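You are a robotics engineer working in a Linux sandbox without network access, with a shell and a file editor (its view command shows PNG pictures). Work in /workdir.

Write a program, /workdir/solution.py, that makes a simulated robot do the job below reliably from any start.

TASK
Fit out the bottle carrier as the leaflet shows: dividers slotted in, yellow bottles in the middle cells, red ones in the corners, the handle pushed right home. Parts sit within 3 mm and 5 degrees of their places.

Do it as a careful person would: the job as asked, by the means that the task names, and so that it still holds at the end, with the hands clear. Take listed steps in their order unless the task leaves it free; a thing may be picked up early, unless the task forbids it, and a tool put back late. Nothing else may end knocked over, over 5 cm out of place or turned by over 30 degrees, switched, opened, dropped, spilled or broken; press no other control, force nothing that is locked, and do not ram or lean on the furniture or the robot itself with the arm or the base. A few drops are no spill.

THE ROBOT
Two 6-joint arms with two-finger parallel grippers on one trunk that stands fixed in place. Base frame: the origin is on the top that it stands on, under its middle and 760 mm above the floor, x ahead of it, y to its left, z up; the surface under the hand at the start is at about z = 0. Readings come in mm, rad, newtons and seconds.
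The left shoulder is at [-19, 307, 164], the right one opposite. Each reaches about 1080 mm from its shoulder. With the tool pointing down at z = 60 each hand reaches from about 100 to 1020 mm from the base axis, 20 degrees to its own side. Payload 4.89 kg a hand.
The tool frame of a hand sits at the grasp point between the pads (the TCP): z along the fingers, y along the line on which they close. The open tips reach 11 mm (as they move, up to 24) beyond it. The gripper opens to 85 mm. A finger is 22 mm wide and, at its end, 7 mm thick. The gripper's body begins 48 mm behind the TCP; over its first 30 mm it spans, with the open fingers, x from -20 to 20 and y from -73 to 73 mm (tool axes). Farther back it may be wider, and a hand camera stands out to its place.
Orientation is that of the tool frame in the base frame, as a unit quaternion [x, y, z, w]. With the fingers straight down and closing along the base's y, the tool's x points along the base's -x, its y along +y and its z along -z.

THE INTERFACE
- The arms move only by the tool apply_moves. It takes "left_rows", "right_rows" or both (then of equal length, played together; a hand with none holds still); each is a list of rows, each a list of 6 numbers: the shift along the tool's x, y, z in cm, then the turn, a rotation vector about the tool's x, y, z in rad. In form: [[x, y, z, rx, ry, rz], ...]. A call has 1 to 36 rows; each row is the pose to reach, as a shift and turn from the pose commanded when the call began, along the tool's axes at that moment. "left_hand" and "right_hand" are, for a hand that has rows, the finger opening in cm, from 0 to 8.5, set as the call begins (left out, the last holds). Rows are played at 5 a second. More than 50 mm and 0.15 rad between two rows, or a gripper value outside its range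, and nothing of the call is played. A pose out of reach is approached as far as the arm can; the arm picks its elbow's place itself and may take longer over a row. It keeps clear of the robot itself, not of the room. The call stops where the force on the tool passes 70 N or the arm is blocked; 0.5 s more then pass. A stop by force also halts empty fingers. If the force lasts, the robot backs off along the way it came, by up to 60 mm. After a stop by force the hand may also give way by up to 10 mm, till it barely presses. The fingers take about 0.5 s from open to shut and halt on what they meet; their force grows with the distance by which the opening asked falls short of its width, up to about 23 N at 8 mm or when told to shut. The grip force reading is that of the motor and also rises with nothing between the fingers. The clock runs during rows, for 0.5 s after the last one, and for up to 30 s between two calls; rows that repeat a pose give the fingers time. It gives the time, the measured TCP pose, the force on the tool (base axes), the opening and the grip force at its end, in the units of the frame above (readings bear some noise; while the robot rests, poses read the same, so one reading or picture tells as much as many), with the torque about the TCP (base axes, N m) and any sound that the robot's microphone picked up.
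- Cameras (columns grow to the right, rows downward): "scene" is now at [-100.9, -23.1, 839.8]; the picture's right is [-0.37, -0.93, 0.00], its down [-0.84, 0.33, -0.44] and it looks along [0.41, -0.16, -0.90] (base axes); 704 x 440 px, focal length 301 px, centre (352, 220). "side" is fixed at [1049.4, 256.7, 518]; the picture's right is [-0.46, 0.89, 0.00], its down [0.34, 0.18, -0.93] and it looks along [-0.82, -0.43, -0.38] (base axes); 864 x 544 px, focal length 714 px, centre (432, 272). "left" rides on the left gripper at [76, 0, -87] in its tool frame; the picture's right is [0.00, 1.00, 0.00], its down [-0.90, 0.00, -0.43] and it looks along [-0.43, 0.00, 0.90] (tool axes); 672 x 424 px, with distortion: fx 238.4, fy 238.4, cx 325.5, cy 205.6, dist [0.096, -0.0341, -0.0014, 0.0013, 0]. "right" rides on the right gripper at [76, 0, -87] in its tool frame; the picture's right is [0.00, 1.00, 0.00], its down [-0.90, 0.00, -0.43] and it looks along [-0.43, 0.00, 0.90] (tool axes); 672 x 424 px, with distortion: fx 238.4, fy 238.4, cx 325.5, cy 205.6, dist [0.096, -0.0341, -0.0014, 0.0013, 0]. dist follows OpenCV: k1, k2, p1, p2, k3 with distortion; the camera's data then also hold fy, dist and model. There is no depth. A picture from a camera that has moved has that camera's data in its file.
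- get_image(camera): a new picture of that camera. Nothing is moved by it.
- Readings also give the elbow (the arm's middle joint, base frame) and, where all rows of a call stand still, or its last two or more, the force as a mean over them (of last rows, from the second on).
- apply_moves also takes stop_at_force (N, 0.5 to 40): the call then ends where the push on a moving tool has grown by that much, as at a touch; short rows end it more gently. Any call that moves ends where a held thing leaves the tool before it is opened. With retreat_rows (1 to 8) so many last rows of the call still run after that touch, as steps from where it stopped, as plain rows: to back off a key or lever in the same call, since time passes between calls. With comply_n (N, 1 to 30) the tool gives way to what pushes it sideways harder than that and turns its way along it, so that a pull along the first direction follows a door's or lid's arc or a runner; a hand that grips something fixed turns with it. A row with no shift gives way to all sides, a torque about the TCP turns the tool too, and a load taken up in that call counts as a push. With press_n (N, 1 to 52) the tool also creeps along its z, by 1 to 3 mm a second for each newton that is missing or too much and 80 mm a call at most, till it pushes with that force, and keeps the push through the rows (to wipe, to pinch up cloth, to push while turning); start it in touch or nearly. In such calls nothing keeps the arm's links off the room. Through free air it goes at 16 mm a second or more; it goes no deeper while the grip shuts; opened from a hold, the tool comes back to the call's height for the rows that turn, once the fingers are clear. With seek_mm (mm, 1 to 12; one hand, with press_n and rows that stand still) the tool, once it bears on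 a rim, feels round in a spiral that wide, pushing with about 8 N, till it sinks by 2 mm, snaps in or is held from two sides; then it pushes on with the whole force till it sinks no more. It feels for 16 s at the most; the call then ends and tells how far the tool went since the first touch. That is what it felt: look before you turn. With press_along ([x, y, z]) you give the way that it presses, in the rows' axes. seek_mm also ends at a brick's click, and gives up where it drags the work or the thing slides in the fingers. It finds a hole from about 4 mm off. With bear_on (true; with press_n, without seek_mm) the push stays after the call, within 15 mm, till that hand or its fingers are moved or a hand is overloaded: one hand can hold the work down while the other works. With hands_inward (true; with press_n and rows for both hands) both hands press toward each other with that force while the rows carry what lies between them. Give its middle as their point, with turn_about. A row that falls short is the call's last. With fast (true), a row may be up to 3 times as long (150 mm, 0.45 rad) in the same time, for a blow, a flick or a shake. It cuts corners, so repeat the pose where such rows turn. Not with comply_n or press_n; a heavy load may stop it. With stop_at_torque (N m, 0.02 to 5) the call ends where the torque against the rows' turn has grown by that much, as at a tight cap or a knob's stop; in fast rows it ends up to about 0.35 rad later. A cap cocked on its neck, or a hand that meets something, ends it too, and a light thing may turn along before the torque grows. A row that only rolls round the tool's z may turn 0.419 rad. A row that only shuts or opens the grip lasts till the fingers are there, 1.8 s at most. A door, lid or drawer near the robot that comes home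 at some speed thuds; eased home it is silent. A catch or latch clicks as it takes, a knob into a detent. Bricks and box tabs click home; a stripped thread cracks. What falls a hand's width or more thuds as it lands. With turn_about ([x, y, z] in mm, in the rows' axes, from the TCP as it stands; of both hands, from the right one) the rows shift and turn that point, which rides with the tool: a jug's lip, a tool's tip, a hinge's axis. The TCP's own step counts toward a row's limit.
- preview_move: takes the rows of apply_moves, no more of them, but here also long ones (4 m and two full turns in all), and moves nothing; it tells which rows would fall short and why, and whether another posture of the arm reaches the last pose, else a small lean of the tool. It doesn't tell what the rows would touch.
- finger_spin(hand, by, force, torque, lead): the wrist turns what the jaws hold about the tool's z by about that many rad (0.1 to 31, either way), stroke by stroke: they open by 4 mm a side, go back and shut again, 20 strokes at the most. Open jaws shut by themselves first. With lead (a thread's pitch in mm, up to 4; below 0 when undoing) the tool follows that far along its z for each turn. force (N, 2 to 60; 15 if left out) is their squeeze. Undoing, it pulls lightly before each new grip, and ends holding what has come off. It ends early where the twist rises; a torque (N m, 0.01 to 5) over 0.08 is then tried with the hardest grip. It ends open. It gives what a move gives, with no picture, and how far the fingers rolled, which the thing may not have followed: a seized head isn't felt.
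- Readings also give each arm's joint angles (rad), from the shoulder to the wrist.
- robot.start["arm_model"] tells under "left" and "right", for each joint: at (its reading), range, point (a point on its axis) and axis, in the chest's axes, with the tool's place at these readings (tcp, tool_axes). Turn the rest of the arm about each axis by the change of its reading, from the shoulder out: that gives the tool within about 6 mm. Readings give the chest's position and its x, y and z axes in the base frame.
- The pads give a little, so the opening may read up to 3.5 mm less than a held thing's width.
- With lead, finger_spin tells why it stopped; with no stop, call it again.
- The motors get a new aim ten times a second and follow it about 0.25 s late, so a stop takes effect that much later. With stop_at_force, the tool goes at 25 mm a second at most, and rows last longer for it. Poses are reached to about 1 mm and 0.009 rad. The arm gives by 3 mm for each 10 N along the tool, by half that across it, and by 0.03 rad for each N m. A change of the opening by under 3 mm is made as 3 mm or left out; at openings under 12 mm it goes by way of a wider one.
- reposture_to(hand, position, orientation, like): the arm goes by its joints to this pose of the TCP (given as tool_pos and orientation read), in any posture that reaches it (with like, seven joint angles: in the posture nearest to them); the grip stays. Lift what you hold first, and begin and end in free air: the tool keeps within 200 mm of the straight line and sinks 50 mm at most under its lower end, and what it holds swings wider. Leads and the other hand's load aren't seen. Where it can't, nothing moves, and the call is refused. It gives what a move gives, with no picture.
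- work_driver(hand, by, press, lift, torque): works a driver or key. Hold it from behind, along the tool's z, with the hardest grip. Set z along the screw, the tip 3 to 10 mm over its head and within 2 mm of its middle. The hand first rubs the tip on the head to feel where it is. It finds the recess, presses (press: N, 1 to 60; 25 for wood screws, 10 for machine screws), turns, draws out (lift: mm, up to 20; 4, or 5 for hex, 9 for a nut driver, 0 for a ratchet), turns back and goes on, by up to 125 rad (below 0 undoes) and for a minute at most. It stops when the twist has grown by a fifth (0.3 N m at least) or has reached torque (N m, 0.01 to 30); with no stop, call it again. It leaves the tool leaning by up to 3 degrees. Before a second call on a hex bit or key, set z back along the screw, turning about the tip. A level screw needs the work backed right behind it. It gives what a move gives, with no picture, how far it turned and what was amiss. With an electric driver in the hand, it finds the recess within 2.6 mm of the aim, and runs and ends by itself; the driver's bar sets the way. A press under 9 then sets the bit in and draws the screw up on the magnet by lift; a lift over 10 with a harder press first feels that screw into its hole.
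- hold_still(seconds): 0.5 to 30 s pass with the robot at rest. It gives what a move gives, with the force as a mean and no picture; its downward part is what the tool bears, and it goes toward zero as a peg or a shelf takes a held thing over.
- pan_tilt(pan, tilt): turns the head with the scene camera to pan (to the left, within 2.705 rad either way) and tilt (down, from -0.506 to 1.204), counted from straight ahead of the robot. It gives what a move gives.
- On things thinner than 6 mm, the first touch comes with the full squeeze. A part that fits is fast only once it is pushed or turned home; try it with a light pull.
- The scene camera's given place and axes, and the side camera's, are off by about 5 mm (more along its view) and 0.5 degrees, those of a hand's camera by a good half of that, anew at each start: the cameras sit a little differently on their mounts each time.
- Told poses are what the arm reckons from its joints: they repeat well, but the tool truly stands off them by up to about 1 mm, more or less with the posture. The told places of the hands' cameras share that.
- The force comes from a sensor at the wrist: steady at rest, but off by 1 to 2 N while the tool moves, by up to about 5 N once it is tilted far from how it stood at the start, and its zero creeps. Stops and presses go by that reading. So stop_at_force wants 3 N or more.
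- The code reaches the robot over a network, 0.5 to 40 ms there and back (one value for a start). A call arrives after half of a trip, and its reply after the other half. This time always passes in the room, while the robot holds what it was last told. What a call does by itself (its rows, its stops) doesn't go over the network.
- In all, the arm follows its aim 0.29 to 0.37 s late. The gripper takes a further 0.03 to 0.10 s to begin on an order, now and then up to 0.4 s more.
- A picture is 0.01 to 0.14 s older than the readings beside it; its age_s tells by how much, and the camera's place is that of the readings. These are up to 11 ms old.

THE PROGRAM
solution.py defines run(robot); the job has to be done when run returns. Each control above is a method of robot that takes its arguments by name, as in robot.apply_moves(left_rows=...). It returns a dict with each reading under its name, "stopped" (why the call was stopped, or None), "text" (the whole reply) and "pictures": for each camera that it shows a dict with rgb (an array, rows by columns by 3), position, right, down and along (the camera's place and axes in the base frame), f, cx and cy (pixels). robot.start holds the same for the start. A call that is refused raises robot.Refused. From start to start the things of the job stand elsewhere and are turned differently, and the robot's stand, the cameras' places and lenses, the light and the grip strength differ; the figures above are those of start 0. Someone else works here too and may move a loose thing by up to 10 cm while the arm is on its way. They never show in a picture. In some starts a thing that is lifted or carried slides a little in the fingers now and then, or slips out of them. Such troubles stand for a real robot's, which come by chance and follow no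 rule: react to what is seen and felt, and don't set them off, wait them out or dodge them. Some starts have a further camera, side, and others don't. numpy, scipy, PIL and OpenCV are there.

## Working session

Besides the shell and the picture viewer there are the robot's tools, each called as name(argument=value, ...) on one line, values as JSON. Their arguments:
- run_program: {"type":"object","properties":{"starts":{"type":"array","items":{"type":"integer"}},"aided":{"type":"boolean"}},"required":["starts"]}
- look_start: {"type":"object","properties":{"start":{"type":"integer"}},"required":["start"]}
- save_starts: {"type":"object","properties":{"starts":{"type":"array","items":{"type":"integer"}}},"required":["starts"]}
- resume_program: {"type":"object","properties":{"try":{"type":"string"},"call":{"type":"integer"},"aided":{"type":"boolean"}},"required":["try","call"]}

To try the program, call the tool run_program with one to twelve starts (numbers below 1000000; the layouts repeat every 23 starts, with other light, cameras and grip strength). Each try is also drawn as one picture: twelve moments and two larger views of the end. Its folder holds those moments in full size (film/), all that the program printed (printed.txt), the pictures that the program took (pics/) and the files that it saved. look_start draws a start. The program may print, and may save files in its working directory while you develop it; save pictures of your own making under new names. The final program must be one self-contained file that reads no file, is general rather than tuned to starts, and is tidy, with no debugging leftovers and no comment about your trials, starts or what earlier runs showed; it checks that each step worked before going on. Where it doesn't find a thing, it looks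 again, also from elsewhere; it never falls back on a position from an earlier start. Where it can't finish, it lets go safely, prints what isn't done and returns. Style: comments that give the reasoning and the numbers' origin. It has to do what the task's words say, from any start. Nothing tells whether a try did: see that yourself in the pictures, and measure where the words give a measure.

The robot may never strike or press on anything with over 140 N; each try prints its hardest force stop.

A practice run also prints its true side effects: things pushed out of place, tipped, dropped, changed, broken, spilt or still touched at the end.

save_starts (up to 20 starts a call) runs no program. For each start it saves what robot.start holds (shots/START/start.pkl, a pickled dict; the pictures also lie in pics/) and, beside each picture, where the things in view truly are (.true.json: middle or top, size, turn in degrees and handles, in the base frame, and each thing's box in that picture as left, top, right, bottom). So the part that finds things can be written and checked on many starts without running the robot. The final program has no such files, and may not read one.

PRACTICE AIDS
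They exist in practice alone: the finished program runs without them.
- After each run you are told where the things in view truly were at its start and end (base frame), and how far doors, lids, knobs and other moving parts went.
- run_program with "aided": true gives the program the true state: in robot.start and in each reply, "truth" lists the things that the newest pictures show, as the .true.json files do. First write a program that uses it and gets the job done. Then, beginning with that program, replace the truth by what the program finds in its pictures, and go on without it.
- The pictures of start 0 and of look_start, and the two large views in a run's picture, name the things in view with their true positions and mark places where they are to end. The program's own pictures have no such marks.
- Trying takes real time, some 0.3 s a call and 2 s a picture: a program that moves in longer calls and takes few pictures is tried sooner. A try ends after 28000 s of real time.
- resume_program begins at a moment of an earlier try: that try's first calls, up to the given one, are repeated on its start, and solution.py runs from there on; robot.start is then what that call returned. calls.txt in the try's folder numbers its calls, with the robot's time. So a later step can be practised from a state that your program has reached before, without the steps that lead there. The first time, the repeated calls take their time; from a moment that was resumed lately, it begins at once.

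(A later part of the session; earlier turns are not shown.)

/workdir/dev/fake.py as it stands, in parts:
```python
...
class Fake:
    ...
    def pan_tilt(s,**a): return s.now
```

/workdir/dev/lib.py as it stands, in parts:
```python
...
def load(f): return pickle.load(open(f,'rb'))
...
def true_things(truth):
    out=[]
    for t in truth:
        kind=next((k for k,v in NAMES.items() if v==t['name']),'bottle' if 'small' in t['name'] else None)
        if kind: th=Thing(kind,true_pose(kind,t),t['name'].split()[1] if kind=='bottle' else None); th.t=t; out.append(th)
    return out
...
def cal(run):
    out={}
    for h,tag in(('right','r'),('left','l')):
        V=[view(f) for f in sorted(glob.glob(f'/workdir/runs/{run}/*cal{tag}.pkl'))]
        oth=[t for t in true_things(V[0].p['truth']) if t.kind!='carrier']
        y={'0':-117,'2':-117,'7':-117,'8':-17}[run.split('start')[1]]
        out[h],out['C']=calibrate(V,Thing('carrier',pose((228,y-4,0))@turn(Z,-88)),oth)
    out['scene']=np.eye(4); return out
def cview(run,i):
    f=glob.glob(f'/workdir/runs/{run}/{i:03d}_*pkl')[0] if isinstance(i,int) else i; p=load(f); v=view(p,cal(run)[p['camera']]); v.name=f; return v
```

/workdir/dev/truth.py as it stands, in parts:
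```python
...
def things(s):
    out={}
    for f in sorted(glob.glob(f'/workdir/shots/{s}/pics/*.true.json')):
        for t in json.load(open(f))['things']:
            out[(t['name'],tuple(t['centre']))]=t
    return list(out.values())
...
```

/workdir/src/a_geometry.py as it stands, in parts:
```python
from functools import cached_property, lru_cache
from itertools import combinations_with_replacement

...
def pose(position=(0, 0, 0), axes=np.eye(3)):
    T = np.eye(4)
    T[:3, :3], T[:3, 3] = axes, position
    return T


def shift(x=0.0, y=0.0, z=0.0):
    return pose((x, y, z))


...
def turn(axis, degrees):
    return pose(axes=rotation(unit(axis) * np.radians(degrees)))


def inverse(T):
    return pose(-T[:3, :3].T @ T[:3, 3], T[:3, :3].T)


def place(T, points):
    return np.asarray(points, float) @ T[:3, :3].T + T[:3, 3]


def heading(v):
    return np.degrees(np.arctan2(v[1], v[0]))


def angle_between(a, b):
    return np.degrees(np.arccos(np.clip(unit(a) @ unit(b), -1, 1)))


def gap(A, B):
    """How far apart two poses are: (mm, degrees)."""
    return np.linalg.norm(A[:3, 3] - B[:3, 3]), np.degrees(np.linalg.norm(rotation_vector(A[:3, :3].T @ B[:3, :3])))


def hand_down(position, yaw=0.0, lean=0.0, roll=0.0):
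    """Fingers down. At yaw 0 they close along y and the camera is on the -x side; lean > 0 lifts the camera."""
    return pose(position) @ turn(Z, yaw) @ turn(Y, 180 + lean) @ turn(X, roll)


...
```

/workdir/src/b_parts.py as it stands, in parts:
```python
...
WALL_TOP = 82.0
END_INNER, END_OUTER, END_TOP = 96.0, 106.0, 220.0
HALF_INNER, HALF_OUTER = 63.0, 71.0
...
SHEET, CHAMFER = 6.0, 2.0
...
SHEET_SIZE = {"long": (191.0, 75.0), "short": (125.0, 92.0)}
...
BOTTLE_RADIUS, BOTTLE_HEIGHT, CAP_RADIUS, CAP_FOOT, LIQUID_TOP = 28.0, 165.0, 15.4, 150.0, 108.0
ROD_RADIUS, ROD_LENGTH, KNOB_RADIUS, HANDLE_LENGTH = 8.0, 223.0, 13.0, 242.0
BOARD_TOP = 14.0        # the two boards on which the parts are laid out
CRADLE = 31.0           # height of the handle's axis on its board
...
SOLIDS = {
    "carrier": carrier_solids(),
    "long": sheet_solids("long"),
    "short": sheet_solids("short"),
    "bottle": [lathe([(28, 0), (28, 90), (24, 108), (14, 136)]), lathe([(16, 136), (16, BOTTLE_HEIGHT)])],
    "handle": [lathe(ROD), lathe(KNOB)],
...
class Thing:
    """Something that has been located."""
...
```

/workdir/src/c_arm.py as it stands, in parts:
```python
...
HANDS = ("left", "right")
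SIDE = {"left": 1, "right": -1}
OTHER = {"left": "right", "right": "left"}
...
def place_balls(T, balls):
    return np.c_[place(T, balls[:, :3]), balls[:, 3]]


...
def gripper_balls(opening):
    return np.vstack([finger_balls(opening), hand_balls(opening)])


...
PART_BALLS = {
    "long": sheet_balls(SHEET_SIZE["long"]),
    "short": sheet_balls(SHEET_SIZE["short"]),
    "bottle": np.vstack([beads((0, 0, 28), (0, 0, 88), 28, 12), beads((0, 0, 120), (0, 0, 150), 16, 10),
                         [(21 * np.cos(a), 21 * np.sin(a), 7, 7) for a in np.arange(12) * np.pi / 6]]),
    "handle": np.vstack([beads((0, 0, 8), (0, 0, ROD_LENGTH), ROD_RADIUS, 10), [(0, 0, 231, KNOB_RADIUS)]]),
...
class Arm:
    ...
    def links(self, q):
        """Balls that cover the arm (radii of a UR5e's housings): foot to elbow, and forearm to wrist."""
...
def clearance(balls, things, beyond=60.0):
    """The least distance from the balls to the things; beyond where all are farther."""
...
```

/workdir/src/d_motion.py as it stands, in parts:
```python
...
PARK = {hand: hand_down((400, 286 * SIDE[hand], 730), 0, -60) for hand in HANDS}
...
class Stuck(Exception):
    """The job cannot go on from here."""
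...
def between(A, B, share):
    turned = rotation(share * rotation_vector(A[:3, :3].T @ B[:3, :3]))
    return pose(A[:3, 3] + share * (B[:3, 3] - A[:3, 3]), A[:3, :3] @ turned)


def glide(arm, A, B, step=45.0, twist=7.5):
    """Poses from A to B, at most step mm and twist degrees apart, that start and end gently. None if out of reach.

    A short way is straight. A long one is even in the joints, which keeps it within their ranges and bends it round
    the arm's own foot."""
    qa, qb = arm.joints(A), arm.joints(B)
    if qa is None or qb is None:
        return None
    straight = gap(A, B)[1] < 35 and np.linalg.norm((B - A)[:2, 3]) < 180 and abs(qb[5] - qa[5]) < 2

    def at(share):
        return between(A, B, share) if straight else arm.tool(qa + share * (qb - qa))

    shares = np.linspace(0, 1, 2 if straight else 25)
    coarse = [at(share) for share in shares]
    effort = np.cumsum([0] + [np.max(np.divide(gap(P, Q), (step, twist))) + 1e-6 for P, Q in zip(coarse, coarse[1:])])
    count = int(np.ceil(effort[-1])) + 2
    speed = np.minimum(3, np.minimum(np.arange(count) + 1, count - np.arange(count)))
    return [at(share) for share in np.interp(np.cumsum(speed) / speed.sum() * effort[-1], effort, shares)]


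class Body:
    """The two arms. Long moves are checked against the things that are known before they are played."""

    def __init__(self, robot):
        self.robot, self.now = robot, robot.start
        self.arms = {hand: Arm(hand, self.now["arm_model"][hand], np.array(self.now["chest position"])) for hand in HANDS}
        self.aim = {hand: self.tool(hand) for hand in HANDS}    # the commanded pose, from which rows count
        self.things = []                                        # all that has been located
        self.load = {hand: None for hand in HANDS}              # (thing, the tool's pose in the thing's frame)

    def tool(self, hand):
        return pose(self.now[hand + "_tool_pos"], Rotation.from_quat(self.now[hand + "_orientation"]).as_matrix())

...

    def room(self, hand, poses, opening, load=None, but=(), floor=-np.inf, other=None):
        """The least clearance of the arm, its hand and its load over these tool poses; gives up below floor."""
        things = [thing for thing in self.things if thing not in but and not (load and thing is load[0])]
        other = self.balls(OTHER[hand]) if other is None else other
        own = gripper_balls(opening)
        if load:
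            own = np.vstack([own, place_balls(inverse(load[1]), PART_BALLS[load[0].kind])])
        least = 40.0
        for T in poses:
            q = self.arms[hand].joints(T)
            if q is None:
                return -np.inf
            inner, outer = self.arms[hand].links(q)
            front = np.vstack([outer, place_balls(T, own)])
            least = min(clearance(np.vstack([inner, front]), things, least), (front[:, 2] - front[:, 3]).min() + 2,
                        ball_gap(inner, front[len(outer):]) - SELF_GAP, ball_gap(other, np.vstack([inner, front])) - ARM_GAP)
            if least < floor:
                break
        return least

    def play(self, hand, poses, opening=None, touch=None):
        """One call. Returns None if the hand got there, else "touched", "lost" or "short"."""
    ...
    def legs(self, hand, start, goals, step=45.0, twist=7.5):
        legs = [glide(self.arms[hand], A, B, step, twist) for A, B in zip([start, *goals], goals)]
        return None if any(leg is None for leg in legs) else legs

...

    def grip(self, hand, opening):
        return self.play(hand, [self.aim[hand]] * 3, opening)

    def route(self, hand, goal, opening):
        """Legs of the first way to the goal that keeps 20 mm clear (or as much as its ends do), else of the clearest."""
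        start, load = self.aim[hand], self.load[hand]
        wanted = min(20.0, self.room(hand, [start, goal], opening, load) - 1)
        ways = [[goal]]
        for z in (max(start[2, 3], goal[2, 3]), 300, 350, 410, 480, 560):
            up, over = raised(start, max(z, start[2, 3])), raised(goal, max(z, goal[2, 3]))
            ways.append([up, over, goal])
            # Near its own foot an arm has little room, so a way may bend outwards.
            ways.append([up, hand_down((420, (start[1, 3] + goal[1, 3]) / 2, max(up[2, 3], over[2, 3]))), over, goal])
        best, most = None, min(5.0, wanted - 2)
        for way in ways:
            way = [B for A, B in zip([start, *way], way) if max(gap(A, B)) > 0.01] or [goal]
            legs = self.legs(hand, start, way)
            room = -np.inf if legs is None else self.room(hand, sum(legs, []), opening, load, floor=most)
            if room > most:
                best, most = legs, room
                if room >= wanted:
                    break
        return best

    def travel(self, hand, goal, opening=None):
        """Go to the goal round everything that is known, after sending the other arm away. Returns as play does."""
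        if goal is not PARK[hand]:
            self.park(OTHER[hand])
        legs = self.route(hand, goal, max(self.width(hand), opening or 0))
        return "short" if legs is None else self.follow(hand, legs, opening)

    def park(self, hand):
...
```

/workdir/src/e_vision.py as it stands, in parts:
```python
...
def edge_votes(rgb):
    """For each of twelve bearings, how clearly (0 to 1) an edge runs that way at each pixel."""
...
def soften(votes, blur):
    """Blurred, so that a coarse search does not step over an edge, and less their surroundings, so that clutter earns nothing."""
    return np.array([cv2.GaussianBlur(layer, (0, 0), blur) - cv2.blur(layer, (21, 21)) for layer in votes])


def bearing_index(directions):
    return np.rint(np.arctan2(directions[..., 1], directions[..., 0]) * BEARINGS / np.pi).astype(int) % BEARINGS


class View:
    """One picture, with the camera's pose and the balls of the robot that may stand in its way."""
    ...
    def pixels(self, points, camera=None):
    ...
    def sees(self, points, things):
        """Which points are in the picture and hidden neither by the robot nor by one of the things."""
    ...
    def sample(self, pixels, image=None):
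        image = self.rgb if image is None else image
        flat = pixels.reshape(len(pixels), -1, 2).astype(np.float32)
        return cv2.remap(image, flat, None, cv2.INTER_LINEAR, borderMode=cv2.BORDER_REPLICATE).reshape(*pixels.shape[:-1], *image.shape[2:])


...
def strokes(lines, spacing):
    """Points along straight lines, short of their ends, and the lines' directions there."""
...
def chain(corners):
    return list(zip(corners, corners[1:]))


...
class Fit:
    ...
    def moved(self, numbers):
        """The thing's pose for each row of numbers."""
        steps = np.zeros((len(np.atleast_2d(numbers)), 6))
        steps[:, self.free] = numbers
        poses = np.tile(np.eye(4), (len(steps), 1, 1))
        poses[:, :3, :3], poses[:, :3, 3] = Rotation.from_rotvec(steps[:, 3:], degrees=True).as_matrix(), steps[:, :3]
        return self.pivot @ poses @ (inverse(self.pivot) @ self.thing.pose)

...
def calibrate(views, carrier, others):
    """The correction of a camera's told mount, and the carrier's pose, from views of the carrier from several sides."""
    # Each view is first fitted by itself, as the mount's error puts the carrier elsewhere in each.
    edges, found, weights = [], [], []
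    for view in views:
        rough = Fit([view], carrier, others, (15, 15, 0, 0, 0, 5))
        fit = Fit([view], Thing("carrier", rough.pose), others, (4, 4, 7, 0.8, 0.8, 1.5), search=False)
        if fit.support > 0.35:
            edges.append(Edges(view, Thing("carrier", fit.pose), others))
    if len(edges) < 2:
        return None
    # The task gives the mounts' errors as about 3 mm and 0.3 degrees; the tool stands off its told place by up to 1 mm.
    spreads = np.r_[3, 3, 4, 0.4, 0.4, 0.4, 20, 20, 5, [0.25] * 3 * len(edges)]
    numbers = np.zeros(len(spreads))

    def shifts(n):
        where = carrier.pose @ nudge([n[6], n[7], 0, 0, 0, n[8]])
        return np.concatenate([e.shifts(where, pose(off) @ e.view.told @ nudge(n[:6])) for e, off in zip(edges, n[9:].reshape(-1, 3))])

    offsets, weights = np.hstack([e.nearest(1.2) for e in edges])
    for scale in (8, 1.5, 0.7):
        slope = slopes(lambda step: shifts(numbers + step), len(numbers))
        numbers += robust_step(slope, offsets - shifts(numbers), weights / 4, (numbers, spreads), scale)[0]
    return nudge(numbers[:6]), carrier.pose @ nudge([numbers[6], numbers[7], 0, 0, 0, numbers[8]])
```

View /workdir/dev/m.png

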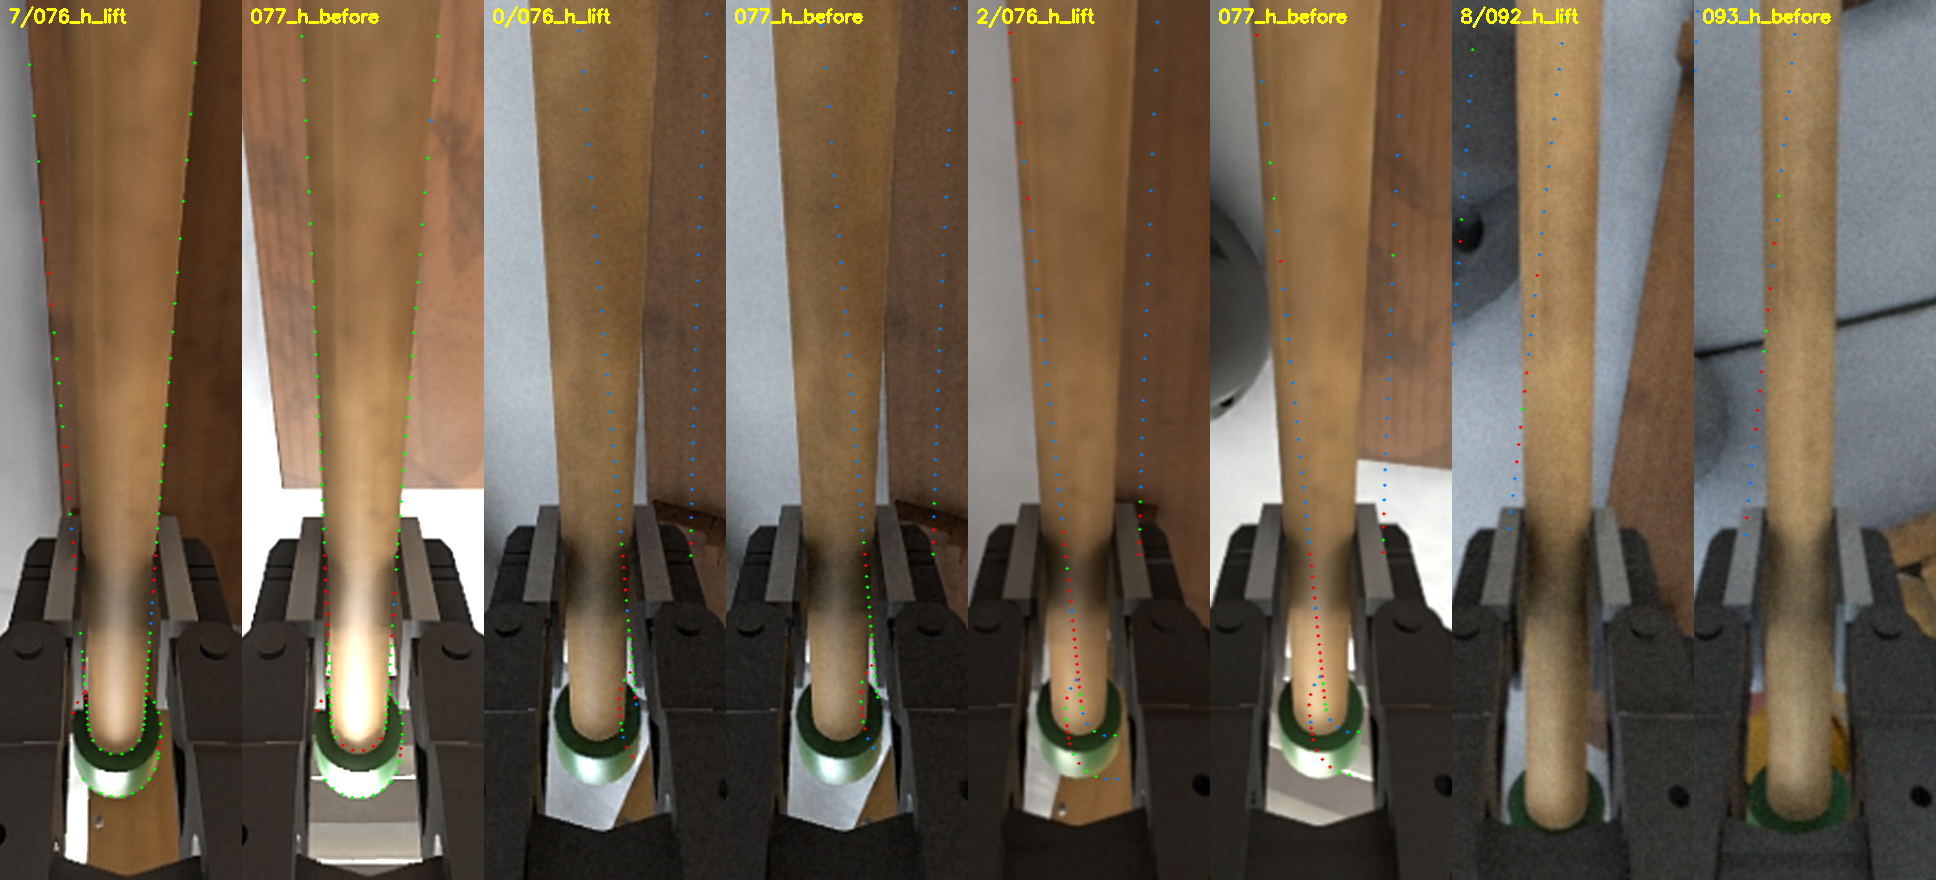

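```bash
cd /workdir; cat > src/f_finding.py <<'E'
# ------------------------------------------------------------------ finding things on the table

GRID = 2.0
REACH_X, REACH_Y = np.arange(70, 560, GRID), np.arange(-690, 500, GRID)     # the table, as far as both arms work on it
ON_SIDE = turn(Y, 90)       # lays a turned part down, its z along x


def tints(rgb):
    """How far (0 to 1) each colour is that of the light wood, of a bottle's cap or filling, or of the green knob."""
    r, g, b = np.moveaxis(rgb, -1, 0)
    warmth, hue = (r - b) / (r + 10), (g - b) / np.maximum(r - b, 1)     # hue: 0 for red, 0.55 for the wood, 0.7 for yellow

    def above(value, limit, width):
        return np.clip((value - limit) / width + 0.5, 0, 1)

    warm = above(warmth, 0.25, 0.15)
    return {"wood": warm * above(hue, 0.38, 0.15) * above(0.8, hue, 0.1),
            "red": warm * above(0.25, hue, 0.15),
            "yellow": warm * above(hue, 0.5, 0.15) * above(0.9, hue, 0.1),
            "green": above((g - np.maximum(r, b)) / (g + 10), 0.12, 0.15)}


def strip(start, end, half, y=0.0):
    return chain([(start, y - half), (end, y - half), (end, y + half), (start, y + half), (start, y - half)])


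class Pattern:
    """What a resting thing shows from above, in a level plane at some height over its origin: edges, and coloured spots."""

    def __init__(self, kind, height, lines, spots, colours, repeat, attitude=np.eye(4)):
        self.kind, self.height, self.spots, self.colours, self.attitude = kind, height, np.array(spots, float), colours, attitude
        self.points, self.directions = strokes(lines, 8.0)
        self.yaws = np.arange(0, repeat, 3.0)       # after repeat degrees it looks the same


def sheet_pattern(kind):
    length, height = SHEET_SIZE[kind]
    ends = [((x, -SHEET / 2), (x, SHEET / 2)) for x in (-length / 2, length / 2)]
    return Pattern(kind, height, strip(-length / 2, length / 2, SHEET / 2) + 2 * ends,
                   [(x * length, 0) for x in (-0.45, -0.3, -0.1, 0.1, 0.3, 0.45)], ["wood"], 180)


WALL_MIDDLE = (HALF_INNER + HALF_OUTER) / 2
PATTERNS = {
    "carrier": Pattern("carrier", WALL_TOP, [line for s in (-1, 1) for line in strip(-END_OUTER, END_OUTER, 4, s * WALL_MIDDLE)],
                       [(u, v) for u in (-98, -50, 0, 50, 98) for v in (-WALL_MIDDLE, WALL_MIDDLE)], ["wood"], 180),
    "long": sheet_pattern("long"),
    "short": sheet_pattern("short"),
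    "handle": Pattern("handle", 0, strip(0, ROD_LENGTH, ROD_RADIUS) + strip(ROD_LENGTH, HANDLE_LENGTH, KNOB_RADIUS),
                      [(x, y) for x in (229, 236) for y in (-5, 5)], ["green"], 360, ON_SIDE),
    "bottle": Pattern("bottle", BOTTLE_HEIGHT, chain([CAP_RADIUS * np.array([np.cos(a), np.sin(a)]) for a in np.linspace(0, 2 * np.pi, 25)]),
                      [(0, 0), (9, 0), (0, 9), (-9, 0), (0, -9)], ["red", "yellow"], 1),
    "fallen bottle": Pattern("bottle", 0, strip(0, 90, BOTTLE_RADIUS)[::2] + 3 * strip(CAP_FOOT, BOTTLE_HEIGHT, CAP_RADIUS),
                             [(8, 0), (75, 0), (95, 0), (157, -8), (157, 0), (157, 8)], ["red", "yellow"], 360, ON_SIDE),
}


def plan(views, z, things):
    """The views laid onto a level plane and averaged: edge votes and tints. Only what lies in the plane agrees in all."""
    points = np.stack([*np.meshgrid(REACH_X, REACH_Y), np.full((len(REACH_Y), len(REACH_X)), z)], -1)
    total, count = 0, 0
    for view in views:
        seen = view.sees(points[2::5, 2::5].reshape(-1, 3), things).reshape(points[2::5, 2::5].shape[:2])
        seen = cv2.resize(seen.astype(np.float32), points.shape[1::-1])
        rgb = view.sample(view.pixels(points))
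        colours = tints(rgb)
        total, count = total + seen * np.array([*soften(edge_votes(rgb), 1.0), *colours.values()]), count + seen
    mean = total / (count + 0.3)
    return mean[:BEARINGS], dict(zip(colours, mean[BEARINGS:]))


def candidates(views, pattern, base, things, most):
    """The likeliest places for a pattern whose origin is at the height base, the best first."""
    votes, colours = plan(views, base + pattern.height, things)
    rim = int(HANDLE_LENGTH / GRID) + 5
    layers = np.pad(np.array([*votes, *(colours[name] for name in pattern.colours)]), ((0, 0), (rim, rim), (rim, rim)))
    shape = votes.shape[1:]

    def mean(indices, points):
        total = np.zeros(shape, np.float32)
        for index, (x, y) in zip(indices, np.rint(points / GRID).astype(int) + rim):
            total += layers[index, y:y + shape[0], x:x + shape[1]]
        return total / len(points)

    scores = []
    for yaw in pattern.yaws:
        R = turn(Z, yaw)[:2, :2].T
        scores += [mean(bearing_index(pattern.directions @ R), pattern.points @ R) * mean([BEARINGS + k] * len(pattern.spots), pattern.spots @ R)
                   for k in range(len(pattern.colours))]
    best, which = np.max(scores, 0), np.argmax(scores, 0)
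    rows, columns = np.nonzero((best == cv2.dilate(best, np.ones((13, 13), np.uint8))) & (best > 0.01))
    found = []
    for row, column in sorted(zip(rows, columns), key=lambda at: -best[at])[:most]:
        yaw, colour = divmod(which[row, column], len(pattern.colours))
        where = shift(REACH_X[column], REACH_Y[row], base) @ turn(Z, pattern.yaws[yaw]) @ pattern.attitude
        found.append((best[row, column], Thing(pattern.kind, where, pattern.colours[colour] if pattern.kind == "bottle" else None)))
    return found


def middle(thing):
    corners = np.vstack([solid.corners for solid in SOLIDS[thing.kind]])
    return place(thing.pose, (corners.min(0) + corners.max(0)) / 2)


def upright(thing):
    return angle_between(thing.pose[:3, 2], Z) < 10


def refit(views, thing, others, slack, search=True):
    """Fit a resting thing that may have been shifted by up to slack mm and turned a little."""
    spin = 0 if thing.kind == "bottle" and upright(thing) else 2 + slack / 3
    return Fit(views, thing, others, (slack, slack, 1.5, 0, 0, spin), pose(middle(thing)), search)
E
cd dev; cat > t_find.py <<'E'
from lib import *
def mid(t): return middle(t)
for run in sys.argv[1:]:
    R=f'/workdir/runs/{run}/'; S=cview(run,1); T=[t for t in true_things(S.p['truth']) if t.kind!='carrier']; C=Thing('carrier',cal(run)['C']); T.append(C)
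    def show(name,views,base,known,k):
        t=time.time(); cs=candidates(views,PATTERNS[name],base,known,k); t1=time.time()-t; out=[]
        for sc,th in cs:
            f=refit(views,th,known,8); th.pose=f.pose; d=min(np.linalg.norm(mid(th)-mid(o)) for o in T if o.kind==th.kind and o.colour==th.colour)
            out.append(f"{'*' if d<12 else ''}{sc:.2f}/{f.support:.2f}/{d:.0f}")
        print(' ',name,len(views),f'{t1:.1f}s {time.time()-t-t1:.1f}s',*out)
    print(run); show('carrier',[S],0,[],4)
    f=refit([S],C,[],15); S.pose=C.pose@inverse(f.pose)@S.pose; S.__dict__.pop('votes',None)
    V=[cview(run,i) for i in range(2,11)]
    for views in([S],[S]+V):
        show('bottle',views,14,[C],9); show('long',views,14,[C],4); show('short',views,14,[C],5); show('handle',views,31,[C],3); show('fallen bottle',views,28,T,3)
E
python t_find.py 014_start7 014_start8 014_start0
```

```text
014_start7
  carrier 1 0.3s 0.1s *0.17/0.88/9 0.14/0.51/47 0.13/0.63/41 0.10/0.50/84
  bottle 1 0.0s 0.2s *0.26/0.88/2 *0.21/0.79/3 *0.18/0.79/3 *0.18/0.88/2 *0.15/0.79/3 *0.15/0.73/4 0.13/0.43/52 0.12/0.33/49 0.08/0.27/691
  long 1 0.2s 0.1s 0.20/0.62/349 0.17/0.73/292 0.15/0.63/277 0.14/0.47/326
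  short 1 0.1s 0.1s 0.20/0.67/187 0.20/0.52/223 0.19/0.49/251 0.19/0.58/217 0.19/0.41/206
  handle 1 0.4s 0.0s *0.15/0.92/1 0.06/0.81/18 0.04/0.73/230
  fallen bottle 1 0.7s 0.1s 0.08/0.41/239 0.07/0.42/481 0.05/0.36/510
  bottle 10 0.3s 1.8s *0.31/0.68/1 *0.27/0.56/2 *0.22/0.56/1 *0.22/0.61/1 *0.19/0.54/1 *0.17/0.51/1 0.08/0.20/700 0.06/0.12/536 0.06/0.22/50
  long 10 0.5s 0.4s 0.23/0.54/354 0.22/0.54/287 *0.15/0.55/2 0.13/0.43/226
  short 10 0.4s 0.5s *0.22/0.75/2 *0.21/0.61/2 0.15/0.42/245 0.14/0.40/192 0.14/0.35/222
  handle 10 0.7s 0.3s *0.20/0.79/2 0.06/0.35/222 0.05/0.37/223
  fallen bottle 10 1.0s 0.6s 0.08/0.15/242 0.08/0.43/387 0.07/0.19/194
014_start8
  carrier 1 0.3s 0.1s *0.14/0.80/1 0.09/0.49/44 0.06/0.34/98 0.05/0.23/159
  bottle 1 0.0s 0.2s *0.28/0.89/1 *0.19/0.76/2 *0.19/0.72/1 *0.19/0.71/1 *0.16/0.81/1 *0.14/0.66/2 0.08/0.46/44 0.08/0.32/460 0.08/0.32/459
  long 1 0.2s 0.1s 0.19/0.57/303 0.15/0.58/376 0.13/0.40/356 0.11/0.42/249
  short 1 0.1s 0.1s 0.20/0.49/175 0.19/0.53/235 0.16/0.45/270 0.15/0.41/238 0.14/0.50/123
  handle 1 0.3s 0.0s *0.11/0.87/1 0.04/0.29/170 0.03/0.57/231
  fallen bottle 1 0.6s 0.1s 0.06/0.46/411 0.05/0.34/439 0.04/0.47/468
  bottle 10 0.3s 1.9s *0.28/0.74/1 *0.26/0.49/1 *0.24/0.48/1 *0.23/0.58/1 *0.21/0.57/1 *0.21/0.59/1 0.06/0.27/57 0.06/0.17/687 0.04/0.21/39
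  long 10 0.4s 0.4s 0.22/0.52/367 0.22/0.49/302 *0.17/0.63/1 0.13/0.37/41
  short 10 0.4s 0.4s *0.23/0.68/1 0.15/0.41/203 0.14/0.39/230 0.14/0.39/60 0.14/0.41/259
  handle 10 0.7s 0.3s *0.19/0.81/1 0.05/0.35/223 0.05/0.25/166
  fallen bottle 10 1.0s 0.5s 0.10/0.39/504 0.10/0.29/515 0.06/0.41/454
014_start0
  carrier 1 0.3s 0.1s *0.17/0.90/4 0.08/0.46/85 0.08/0.47/95 0.07/0.33/146
  bottle 1 0.0s 0.2s *0.25/0.91/1 *0.23/0.83/1 *0.19/0.81/2 *0.19/0.84/1 *0.19/0.85/1 *0.18/0.77/2 0.12/0.43/50 0.11/0.25/45 0.10/0.41/30
  long 1 0.2s 0.1s 0.17/0.64/356 0.16/0.66/295 0.13/0.60/117 0.13/0.50/391
  short 1 0.1s 0.1s *0.18/0.81/3 0.18/0.49/263 0.17/0.64/229 0.16/0.65/169 0.15/0.63/194
  handle 1 0.3s 0.0s *0.18/0.86/7 0.07/0.69/18 0.04/0.48/165
  fallen bottle 1 0.6s 0.1s 0.05/0.48/285 0.04/0.32/218 0.04/0.29/769
  bottle 10 0.3s 2.0s *0.34/0.78/1 *0.27/0.60/1 *0.27/0.63/1 *0.26/0.70/1 *0.22/0.56/1 *0.21/0.67/1 0.06/0.21/688 0.05/0.22/56 0.05/0.23/45
  long 10 0.5s 0.5s 0.23/0.52/363 0.22/0.52/297 *0.18/0.69/2 0.13/0.39/234
  short 10 0.5s 0.5s *0.23/0.69/1 0.15/0.44/199 0.15/0.33/114 0.15/0.47/255 0.15/0.39/227
  handle 10 0.7s 0.4s *0.24/0.84/1 0.05/0.26/163 0.04/0.38/221
  fallen bottle 10 1.0s 0.5s 0.09/0.35/475 0.07/0.48/416 0.07/0.33/460
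```

```bash
cd /workdir; python - <<'E'
s=open('src/d_motion.py').read()
a=s.index('def glide'); b=s.index('class Body')
s=s[:a]+'''def level_swing(arm, A, B):
    """A way from A to B (a function of the share covered) that turns only about the vertical, so that a load stays
    upright. It curves round the arm's foot, and turns whichever way the wrist's range allows. None if neither does."""
    a, b = (complex(*(T[:3, 3] - arm.base)[:2]) for T in (A, B))
    least = (heading(B[:3, 1]) - heading(A[:3, 1]) + 180) % 360 - 180
    for yaw in (least, least - np.copysign(360, least)):
        def at(share):
            out = a * (b / a) ** share
            axes = (turn(Z, share * yaw) @ between(A, turn(Z, -yaw) @ B, share))[:3, :3]
            return pose((arm.base[0] + out.real, arm.base[1] + out.imag, A[2, 3] + share * (B[2, 3] - A[2, 3])), axes)

        joints = [arm.joints(at(share)) for share in np.linspace(0, 1, 25)]
        if all(q is not None for q in joints) and np.abs(np.diff(joints, axis=0)).max() < 1:
            return at
    return None


def glide(arm, A, B, step=45.0, twist=7.5, loaded=False):
    """Poses from A to B, at most step mm and twist degrees apart, that start and end gently. None if out of reach.

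    A short way is straight. A long one with an empty hand is even in the joints, which keeps it within their ranges."""
    qa, qb = arm.joints(A), arm.joints(B)
    if qa is None or qb is None:
        return None
    if gap(A, B)[1] < 35 and np.linalg.norm((B - A)[:2, 3]) < 180 and abs(qb[5] - qa[5]) < 2:
        at, shares = partial(between, A, B), np.linspace(0, 1, 2)
    else:
        at, shares = level_swing(arm, A, B) if loaded else lambda share: arm.tool(qa + share * (qb - qa)), np.linspace(0, 1, 25)
    if at is None:
        return None
    coarse = [at(share) for share in shares]
    effort = np.cumsum([0] + [np.max(np.divide(gap(P, Q), (step, twist))) + 1e-6 for P, Q in zip(coarse, coarse[1:])])
    count = int(np.ceil(effort[-1])) + 2
    speed = np.minimum(3, np.minimum(np.arange(count) + 1, count - np.arange(count)))
    return [at(share) for share in np.interp(np.cumsum(speed) / speed.sum() * effort[-1], effort, shares)]


'''+s[b:]
s=s.replace("legs = [glide(self.arms[hand], A, B, step, twist) for","legs = [glide(self.arms[hand], A, B, step, twist, bool(self.load[hand])) for")
s=s.replace('''            ways.append([up, hand_down((420, (start[1, 3] + goal[1, 3]) / 2, max(up[2, 3], over[2, 3]))), over, goal])
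''','''            outside = (420, (start[1, 3] + goal[1, 3]) / 2, max(up[2, 3], over[2, 3]))
            ways += [[up, pose(outside, T[:3, :3]), over, goal] for T in ((up, over) if load else (hand_down(outside),))]
''')
s=s.replace('''    def grip(self, hand, opening):
        return self.play(hand, [self.aim[hand]] * 3, opening)
''','''    def grip(self, hand, opening):
        """Four rows and the half second after them cover the fingers' travel and their latest start."""
        return self.play(hand, [self.aim[hand]] * 4, opening)
''')
s=s.replace('''        other = self.balls(OTHER[hand]) if other is None else other
''','''        other = self.balls(OTHER[hand]) if other is None else other
''')
s=s.replace('''        self.load = {hand: None for hand in HANDS}              # (thing, the tool's pose in the thing's frame)
''','''        self.load = {hand: None for hand in HANDS}              # (thing, the tool's pose in the thing's frame)
        self.parked = {hand: np.vstack([*arm.links(arm.joints(PARK[hand])), place_balls(PARK[hand], gripper_balls(85))])
                       for hand, arm in self.arms.items()}
''')
s=s.replace('''    def room(self, hand, poses, opening, load=None, but=(), floor=-np.inf, other=None):
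        """The least clearance of the arm, its hand and its load over these tool poses; gives up below floor."""
''','''    def room(self, hand, poses, opening, load=None, but=(), floor=-np.inf, other=None):
        """The least clearance of the arm, its hand and its load over these tool poses; gives up below floor.

        The other arm counts as parked, unless its balls are given."""
''').replace("other = self.balls(OTHER[hand]) if other is None else other","other = self.parked[OTHER[hand]] if other is None else other")
s=s.replace('''        start, load = self.aim[hand], self.load[hand]
        wanted = min(20.0, self.room(hand, [start, goal], opening, load) - 1)''','''        start, load, other = self.aim[hand], self.load[hand], self.balls(OTHER[hand])
        wanted = min(20.0, self.room(hand, [start, goal], opening, load, other=other) - 1)''')
s=s.replace("opening, load, floor=most)","opening, load, floor=most, other=other)")
open('src/d_motion.py','w').write(s)
s=open('src/a_geometry.py').read().replace('cached_property, lru_cache','cached_property, lru_cache, partial'); open('src/a_geometry.py','w').write(s)
E
cat > src/g_scene.py <<'E'
# ------------------------------------------------------------------ knowing where everything is

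STOCK = {("long", None): 1, ("short", None): 2, ("bottle", "yellow"): 2, ("bottle", "red"): 4, ("handle", None): 1}
# The patterns to look for, and the heights at which their origins may rest: on a board, or on the table beside it.
RESTS = [("bottle", BOARD_TOP), ("handle", CRADLE), ("long", BOARD_TOP), ("short", BOARD_TOP), ("bottle", 0.0),
         ("fallen bottle", BOTTLE_RADIUS), ("fallen bottle", BOARD_TOP + BOTTLE_RADIUS)]
# The share of its outline that has to lie on edges for a thing to count as seen. Glass shows less of it than wood.
PROOF = {"carrier": 0.5, "long": 0.5, "short": 0.5, "handle": 0.5, "bottle": 0.42}


class Mishap(Exception):
    """A step went wrong, and has to be begun again."""


def seen(fit):
    return fit.count >= 25 and fit.support >= PROOF[fit.thing.kind]


class Scene:
    """The cameras, and what they have shown so far."""

    def __init__(self, body):
        self.body, self.things = body, body.things
        self.things.append(Thing("mast", np.eye(4)))
        self.mounts = {camera: np.eye(4) for camera in (*HANDS, "scene")}   # corrections of the cameras' told places
        self.carrier = None
        self.seats = {}         # the parts that are in the carrier, with their poses in its frame

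    def look(self, camera):
        picture = self.body.robot.get_image(camera=camera)["pictures"][camera]
        balls = np.vstack([self.body.balls(hand) for hand in HANDS])
        housing = np.linalg.norm(balls[:, :3] - picture["position"], axis=1) < balls[:, 3] + 30
        return View(picture, self.mounts[camera], balls[~housing])

    def look_from(self, hand, poses):
        """Pictures from those of the tool poses that the hand can get to."""
        return [self.look(hand) for T in poses if not self.body.travel(hand, T)]

    def loose(self):
        held = [load[0] for load in self.body.load.values() if load]
        return [thing for thing in self.things if (thing.kind, thing.colour) in STOCK and thing not in self.seats and thing not in held]

    def missing(self, kind, colour):
        return STOCK[kind, colour] - sum((thing.kind, thing.colour) == (kind, colour) for thing in self.things)

    def move_carrier(self, where):
        # Its x points to the robot's right, the end at which the leaflet shows the handle going in.
        self.carrier.pose = where @ turn(Z, 180 * (where[1, 0] > 0))
        for part, seat in self.seats.items():
            part.pose = self.carrier.pose @ seat

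    def discover(self, views, name, base, others, accept=lambda thing: True):
        """The best fit of a pattern in the views that does not overlap one of the others, or None."""
        best, most = None, 0
        pattern = PATTERNS[name]
        hopefuls = ((score, thing) for score, thing in candidates(views, pattern, base, others) if accept(thing) and not overlaps(thing, others))
        for score, thing in islice(hopefuls, 5):
            fit = refit(views, thing, others, 8)
            if seen(fit) and score * fit.support > most:
                best, most = fit, score * fit.support
        return best

    def gather(self, views):
        """Add the parts that are still missing, as far as the views show them."""
        for name, base in RESTS:
            kind = PATTERNS[name].kind
            while any(self.missing(*sort) > 0 for sort in STOCK if sort[0] == kind):
                fit = self.discover(views, name, base, self.things, lambda thing: self.missing(thing.kind, thing.colour) > 0)
                if not fit:
                    break
                self.things.append(Thing(kind, fit.pose, fit.thing.colour))

    def look_down(self):
        """The head's picture of the table, with both arms out of its way."""
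        for hand in ("right", "left"):
            self.body.park(hand)
        self.body.now = self.body.robot.pan_tilt(pan=0.0, tilt=1.15)
        return self.look("scene")

    def lookouts(self, hand, wide):
        """Tool poses from which a hand's camera looks straight down (a lean of 25) on its own side of the carrier."""
        y = self.carrier.pose[1, 3] if self.carrier else 0
        spots = [(480, 0), (480, 200), (300, 330), (480, 400)] if wide else [(380, 180), (360, 300)]
        return [hand_down((x, y + SIDE[hand] * out, 340), 0, 25) for x, out in spots]

    def find_carrier(self, views):
        fit = self.discover(views, "carrier", 0.0, self.things[:1])
        if fit and not self.carrier:
            self.carrier = Thing("carrier", fit.pose)
            self.things.append(self.carrier)
        if fit:
            self.move_carrier(fit.pose)
        return bool(fit)

    def calibrate(self, hand):
        """Turning the hand over the carrier tells the camera's true mount from the carrier's true place."""
        views = []
        for yaws in ((0, 90, -90), (45, -45)):
            views += self.look_from(hand, [hand_down(self.carrier.pose[:3, 3] + 290 * Z, SIDE[hand] * yaw, 10) for yaw in yaws])
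            result = calibrate(views, self.carrier, self.things)
            if result:
                self.mounts[hand] = result[0]
                self.move_carrier(result[1])
                for view in views:
                    view.pose = view.told @ result[0]
                return views
            self.find_carrier(views[-1:])
        raise Stuck(f"the {hand} camera did not show the carrier clearly")

    def survey(self, first=False):
        """Find the carrier and all loose parts afresh: with the head, then with the hands, from more places if need be."""
        head = self.look_down()
        if not self.carrier or not seen(refit([head], self.carrier, self.things, 15)):
            if not self.find_carrier([head]) and not self.find_carrier(self.look_from("left", self.lookouts("left", True))):
                raise Stuck("the carrier was not found")
        if first:
            self.gather([head])     # roughly, so that the arms keep clear of the bottles meanwhile
        views = []
        for hand in ("right", "left"):
            views += self.calibrate(hand) if first else []
            views += self.look_from(hand, self.lookouts(hand, False))
        # The head's camera is about 10 mm off at the table; the carrier, which the hands have measured, sets it right.
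        fit = refit([head], self.carrier, self.things, 15)
        if seen(fit):
            head.pose = self.carrier.pose @ inverse(fit.pose) @ head.pose
        for hand in (None, "left", "right"):
            views += self.look_from(hand, self.lookouts(hand, True)) if hand else [head]
            for thing in self.loose():
                self.things.remove(thing)
            self.gather(views)
            if not any(self.missing(*sort) for sort in STOCK):
                break

    def follow(self, view, thing):
        """Check a resting thing against a picture, and find it again if it has been moved. Tells if it was seen."""
        fit = refit([view], thing, self.things, 8)
        if not seen(fit) and fit.count >= 25:
            others = [other for other in self.things if other is not thing and not (thing is self.carrier and other in self.seats)]
            rests = [("carrier", 0.0)] if thing is self.carrier else [rest for rest in RESTS if PATTERNS[rest[0]].kind == thing.kind]

            def near(new):      # someone may move a thing by 100 mm
                return new.colour == thing.colour and np.linalg.norm(middle(new) - middle(thing)) < 150

            fits = [self.discover([view], name, base, others, near) for name, base in rests]
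            fit = max(filter(None, fits), key=lambda fit: fit.support, default=fit)
        if seen(fit) and thing is self.carrier:
            self.move_carrier(fit.pose)
        elif seen(fit):
            thing.pose = fit.pose
        return seen(fit)
E
python - <<'E'
s=open('/workdir/src/f_finding.py').read()
s=s.replace("def candidates(views, pattern, base, things, most):","def candidates(views, pattern, base, things):")
s=s.replace('''    found = []
    for row, column in sorted(zip(rows, columns), key=lambda at: -best[at])[:most]:''','''    for row, column in sorted(zip(rows, columns), key=lambda at: -best[at]):''')
s=s.replace('''        found.append((best[row, column], Thing(pattern.kind, where, pattern.colours[colour] if pattern.kind == "bottle" else None)))
    return found
''','''        yield best[row, column], Thing(pattern.kind, where, pattern.colours[colour] if pattern.kind == "bottle" else None)
''')
s=s.replace('''def upright(thing):''','''def overlaps(thing, others):
    """Whether a thing would be inside the carrier or run through one of the others."""
    if thing.kind == "carrier":
        return False
    balls = place_balls(thing.pose, PART_BALLS[thing.kind])
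    inside = [np.all(np.abs(place(inverse(other.pose), balls[:, :3])[:, :2]) < (END_OUTER, HALF_OUTER), axis=1).any()
              for other in others if other.kind == "carrier"]
    return any(inside) or clearance(balls, others) < -4


def upright(thing):''')
open('/workdir/src/f_finding.py','w').write(s)
s=open('/workdir/src/a_geometry.py').read().replace('import combinations_with_replacement','import combinations_with_replacement, islice'); open('/workdir/src/a_geometry.py','w').write(s)
s=open('/workdir/src/e_vision.py').read()
s=s.replace('''    edges, found, weights = [], [], []
''','''    edges, others = [], [other for other in others if other is not carrier]
''')
open('/workdir/src/e_vision.py','w').write(s)
E
```

```text
(no output)
```

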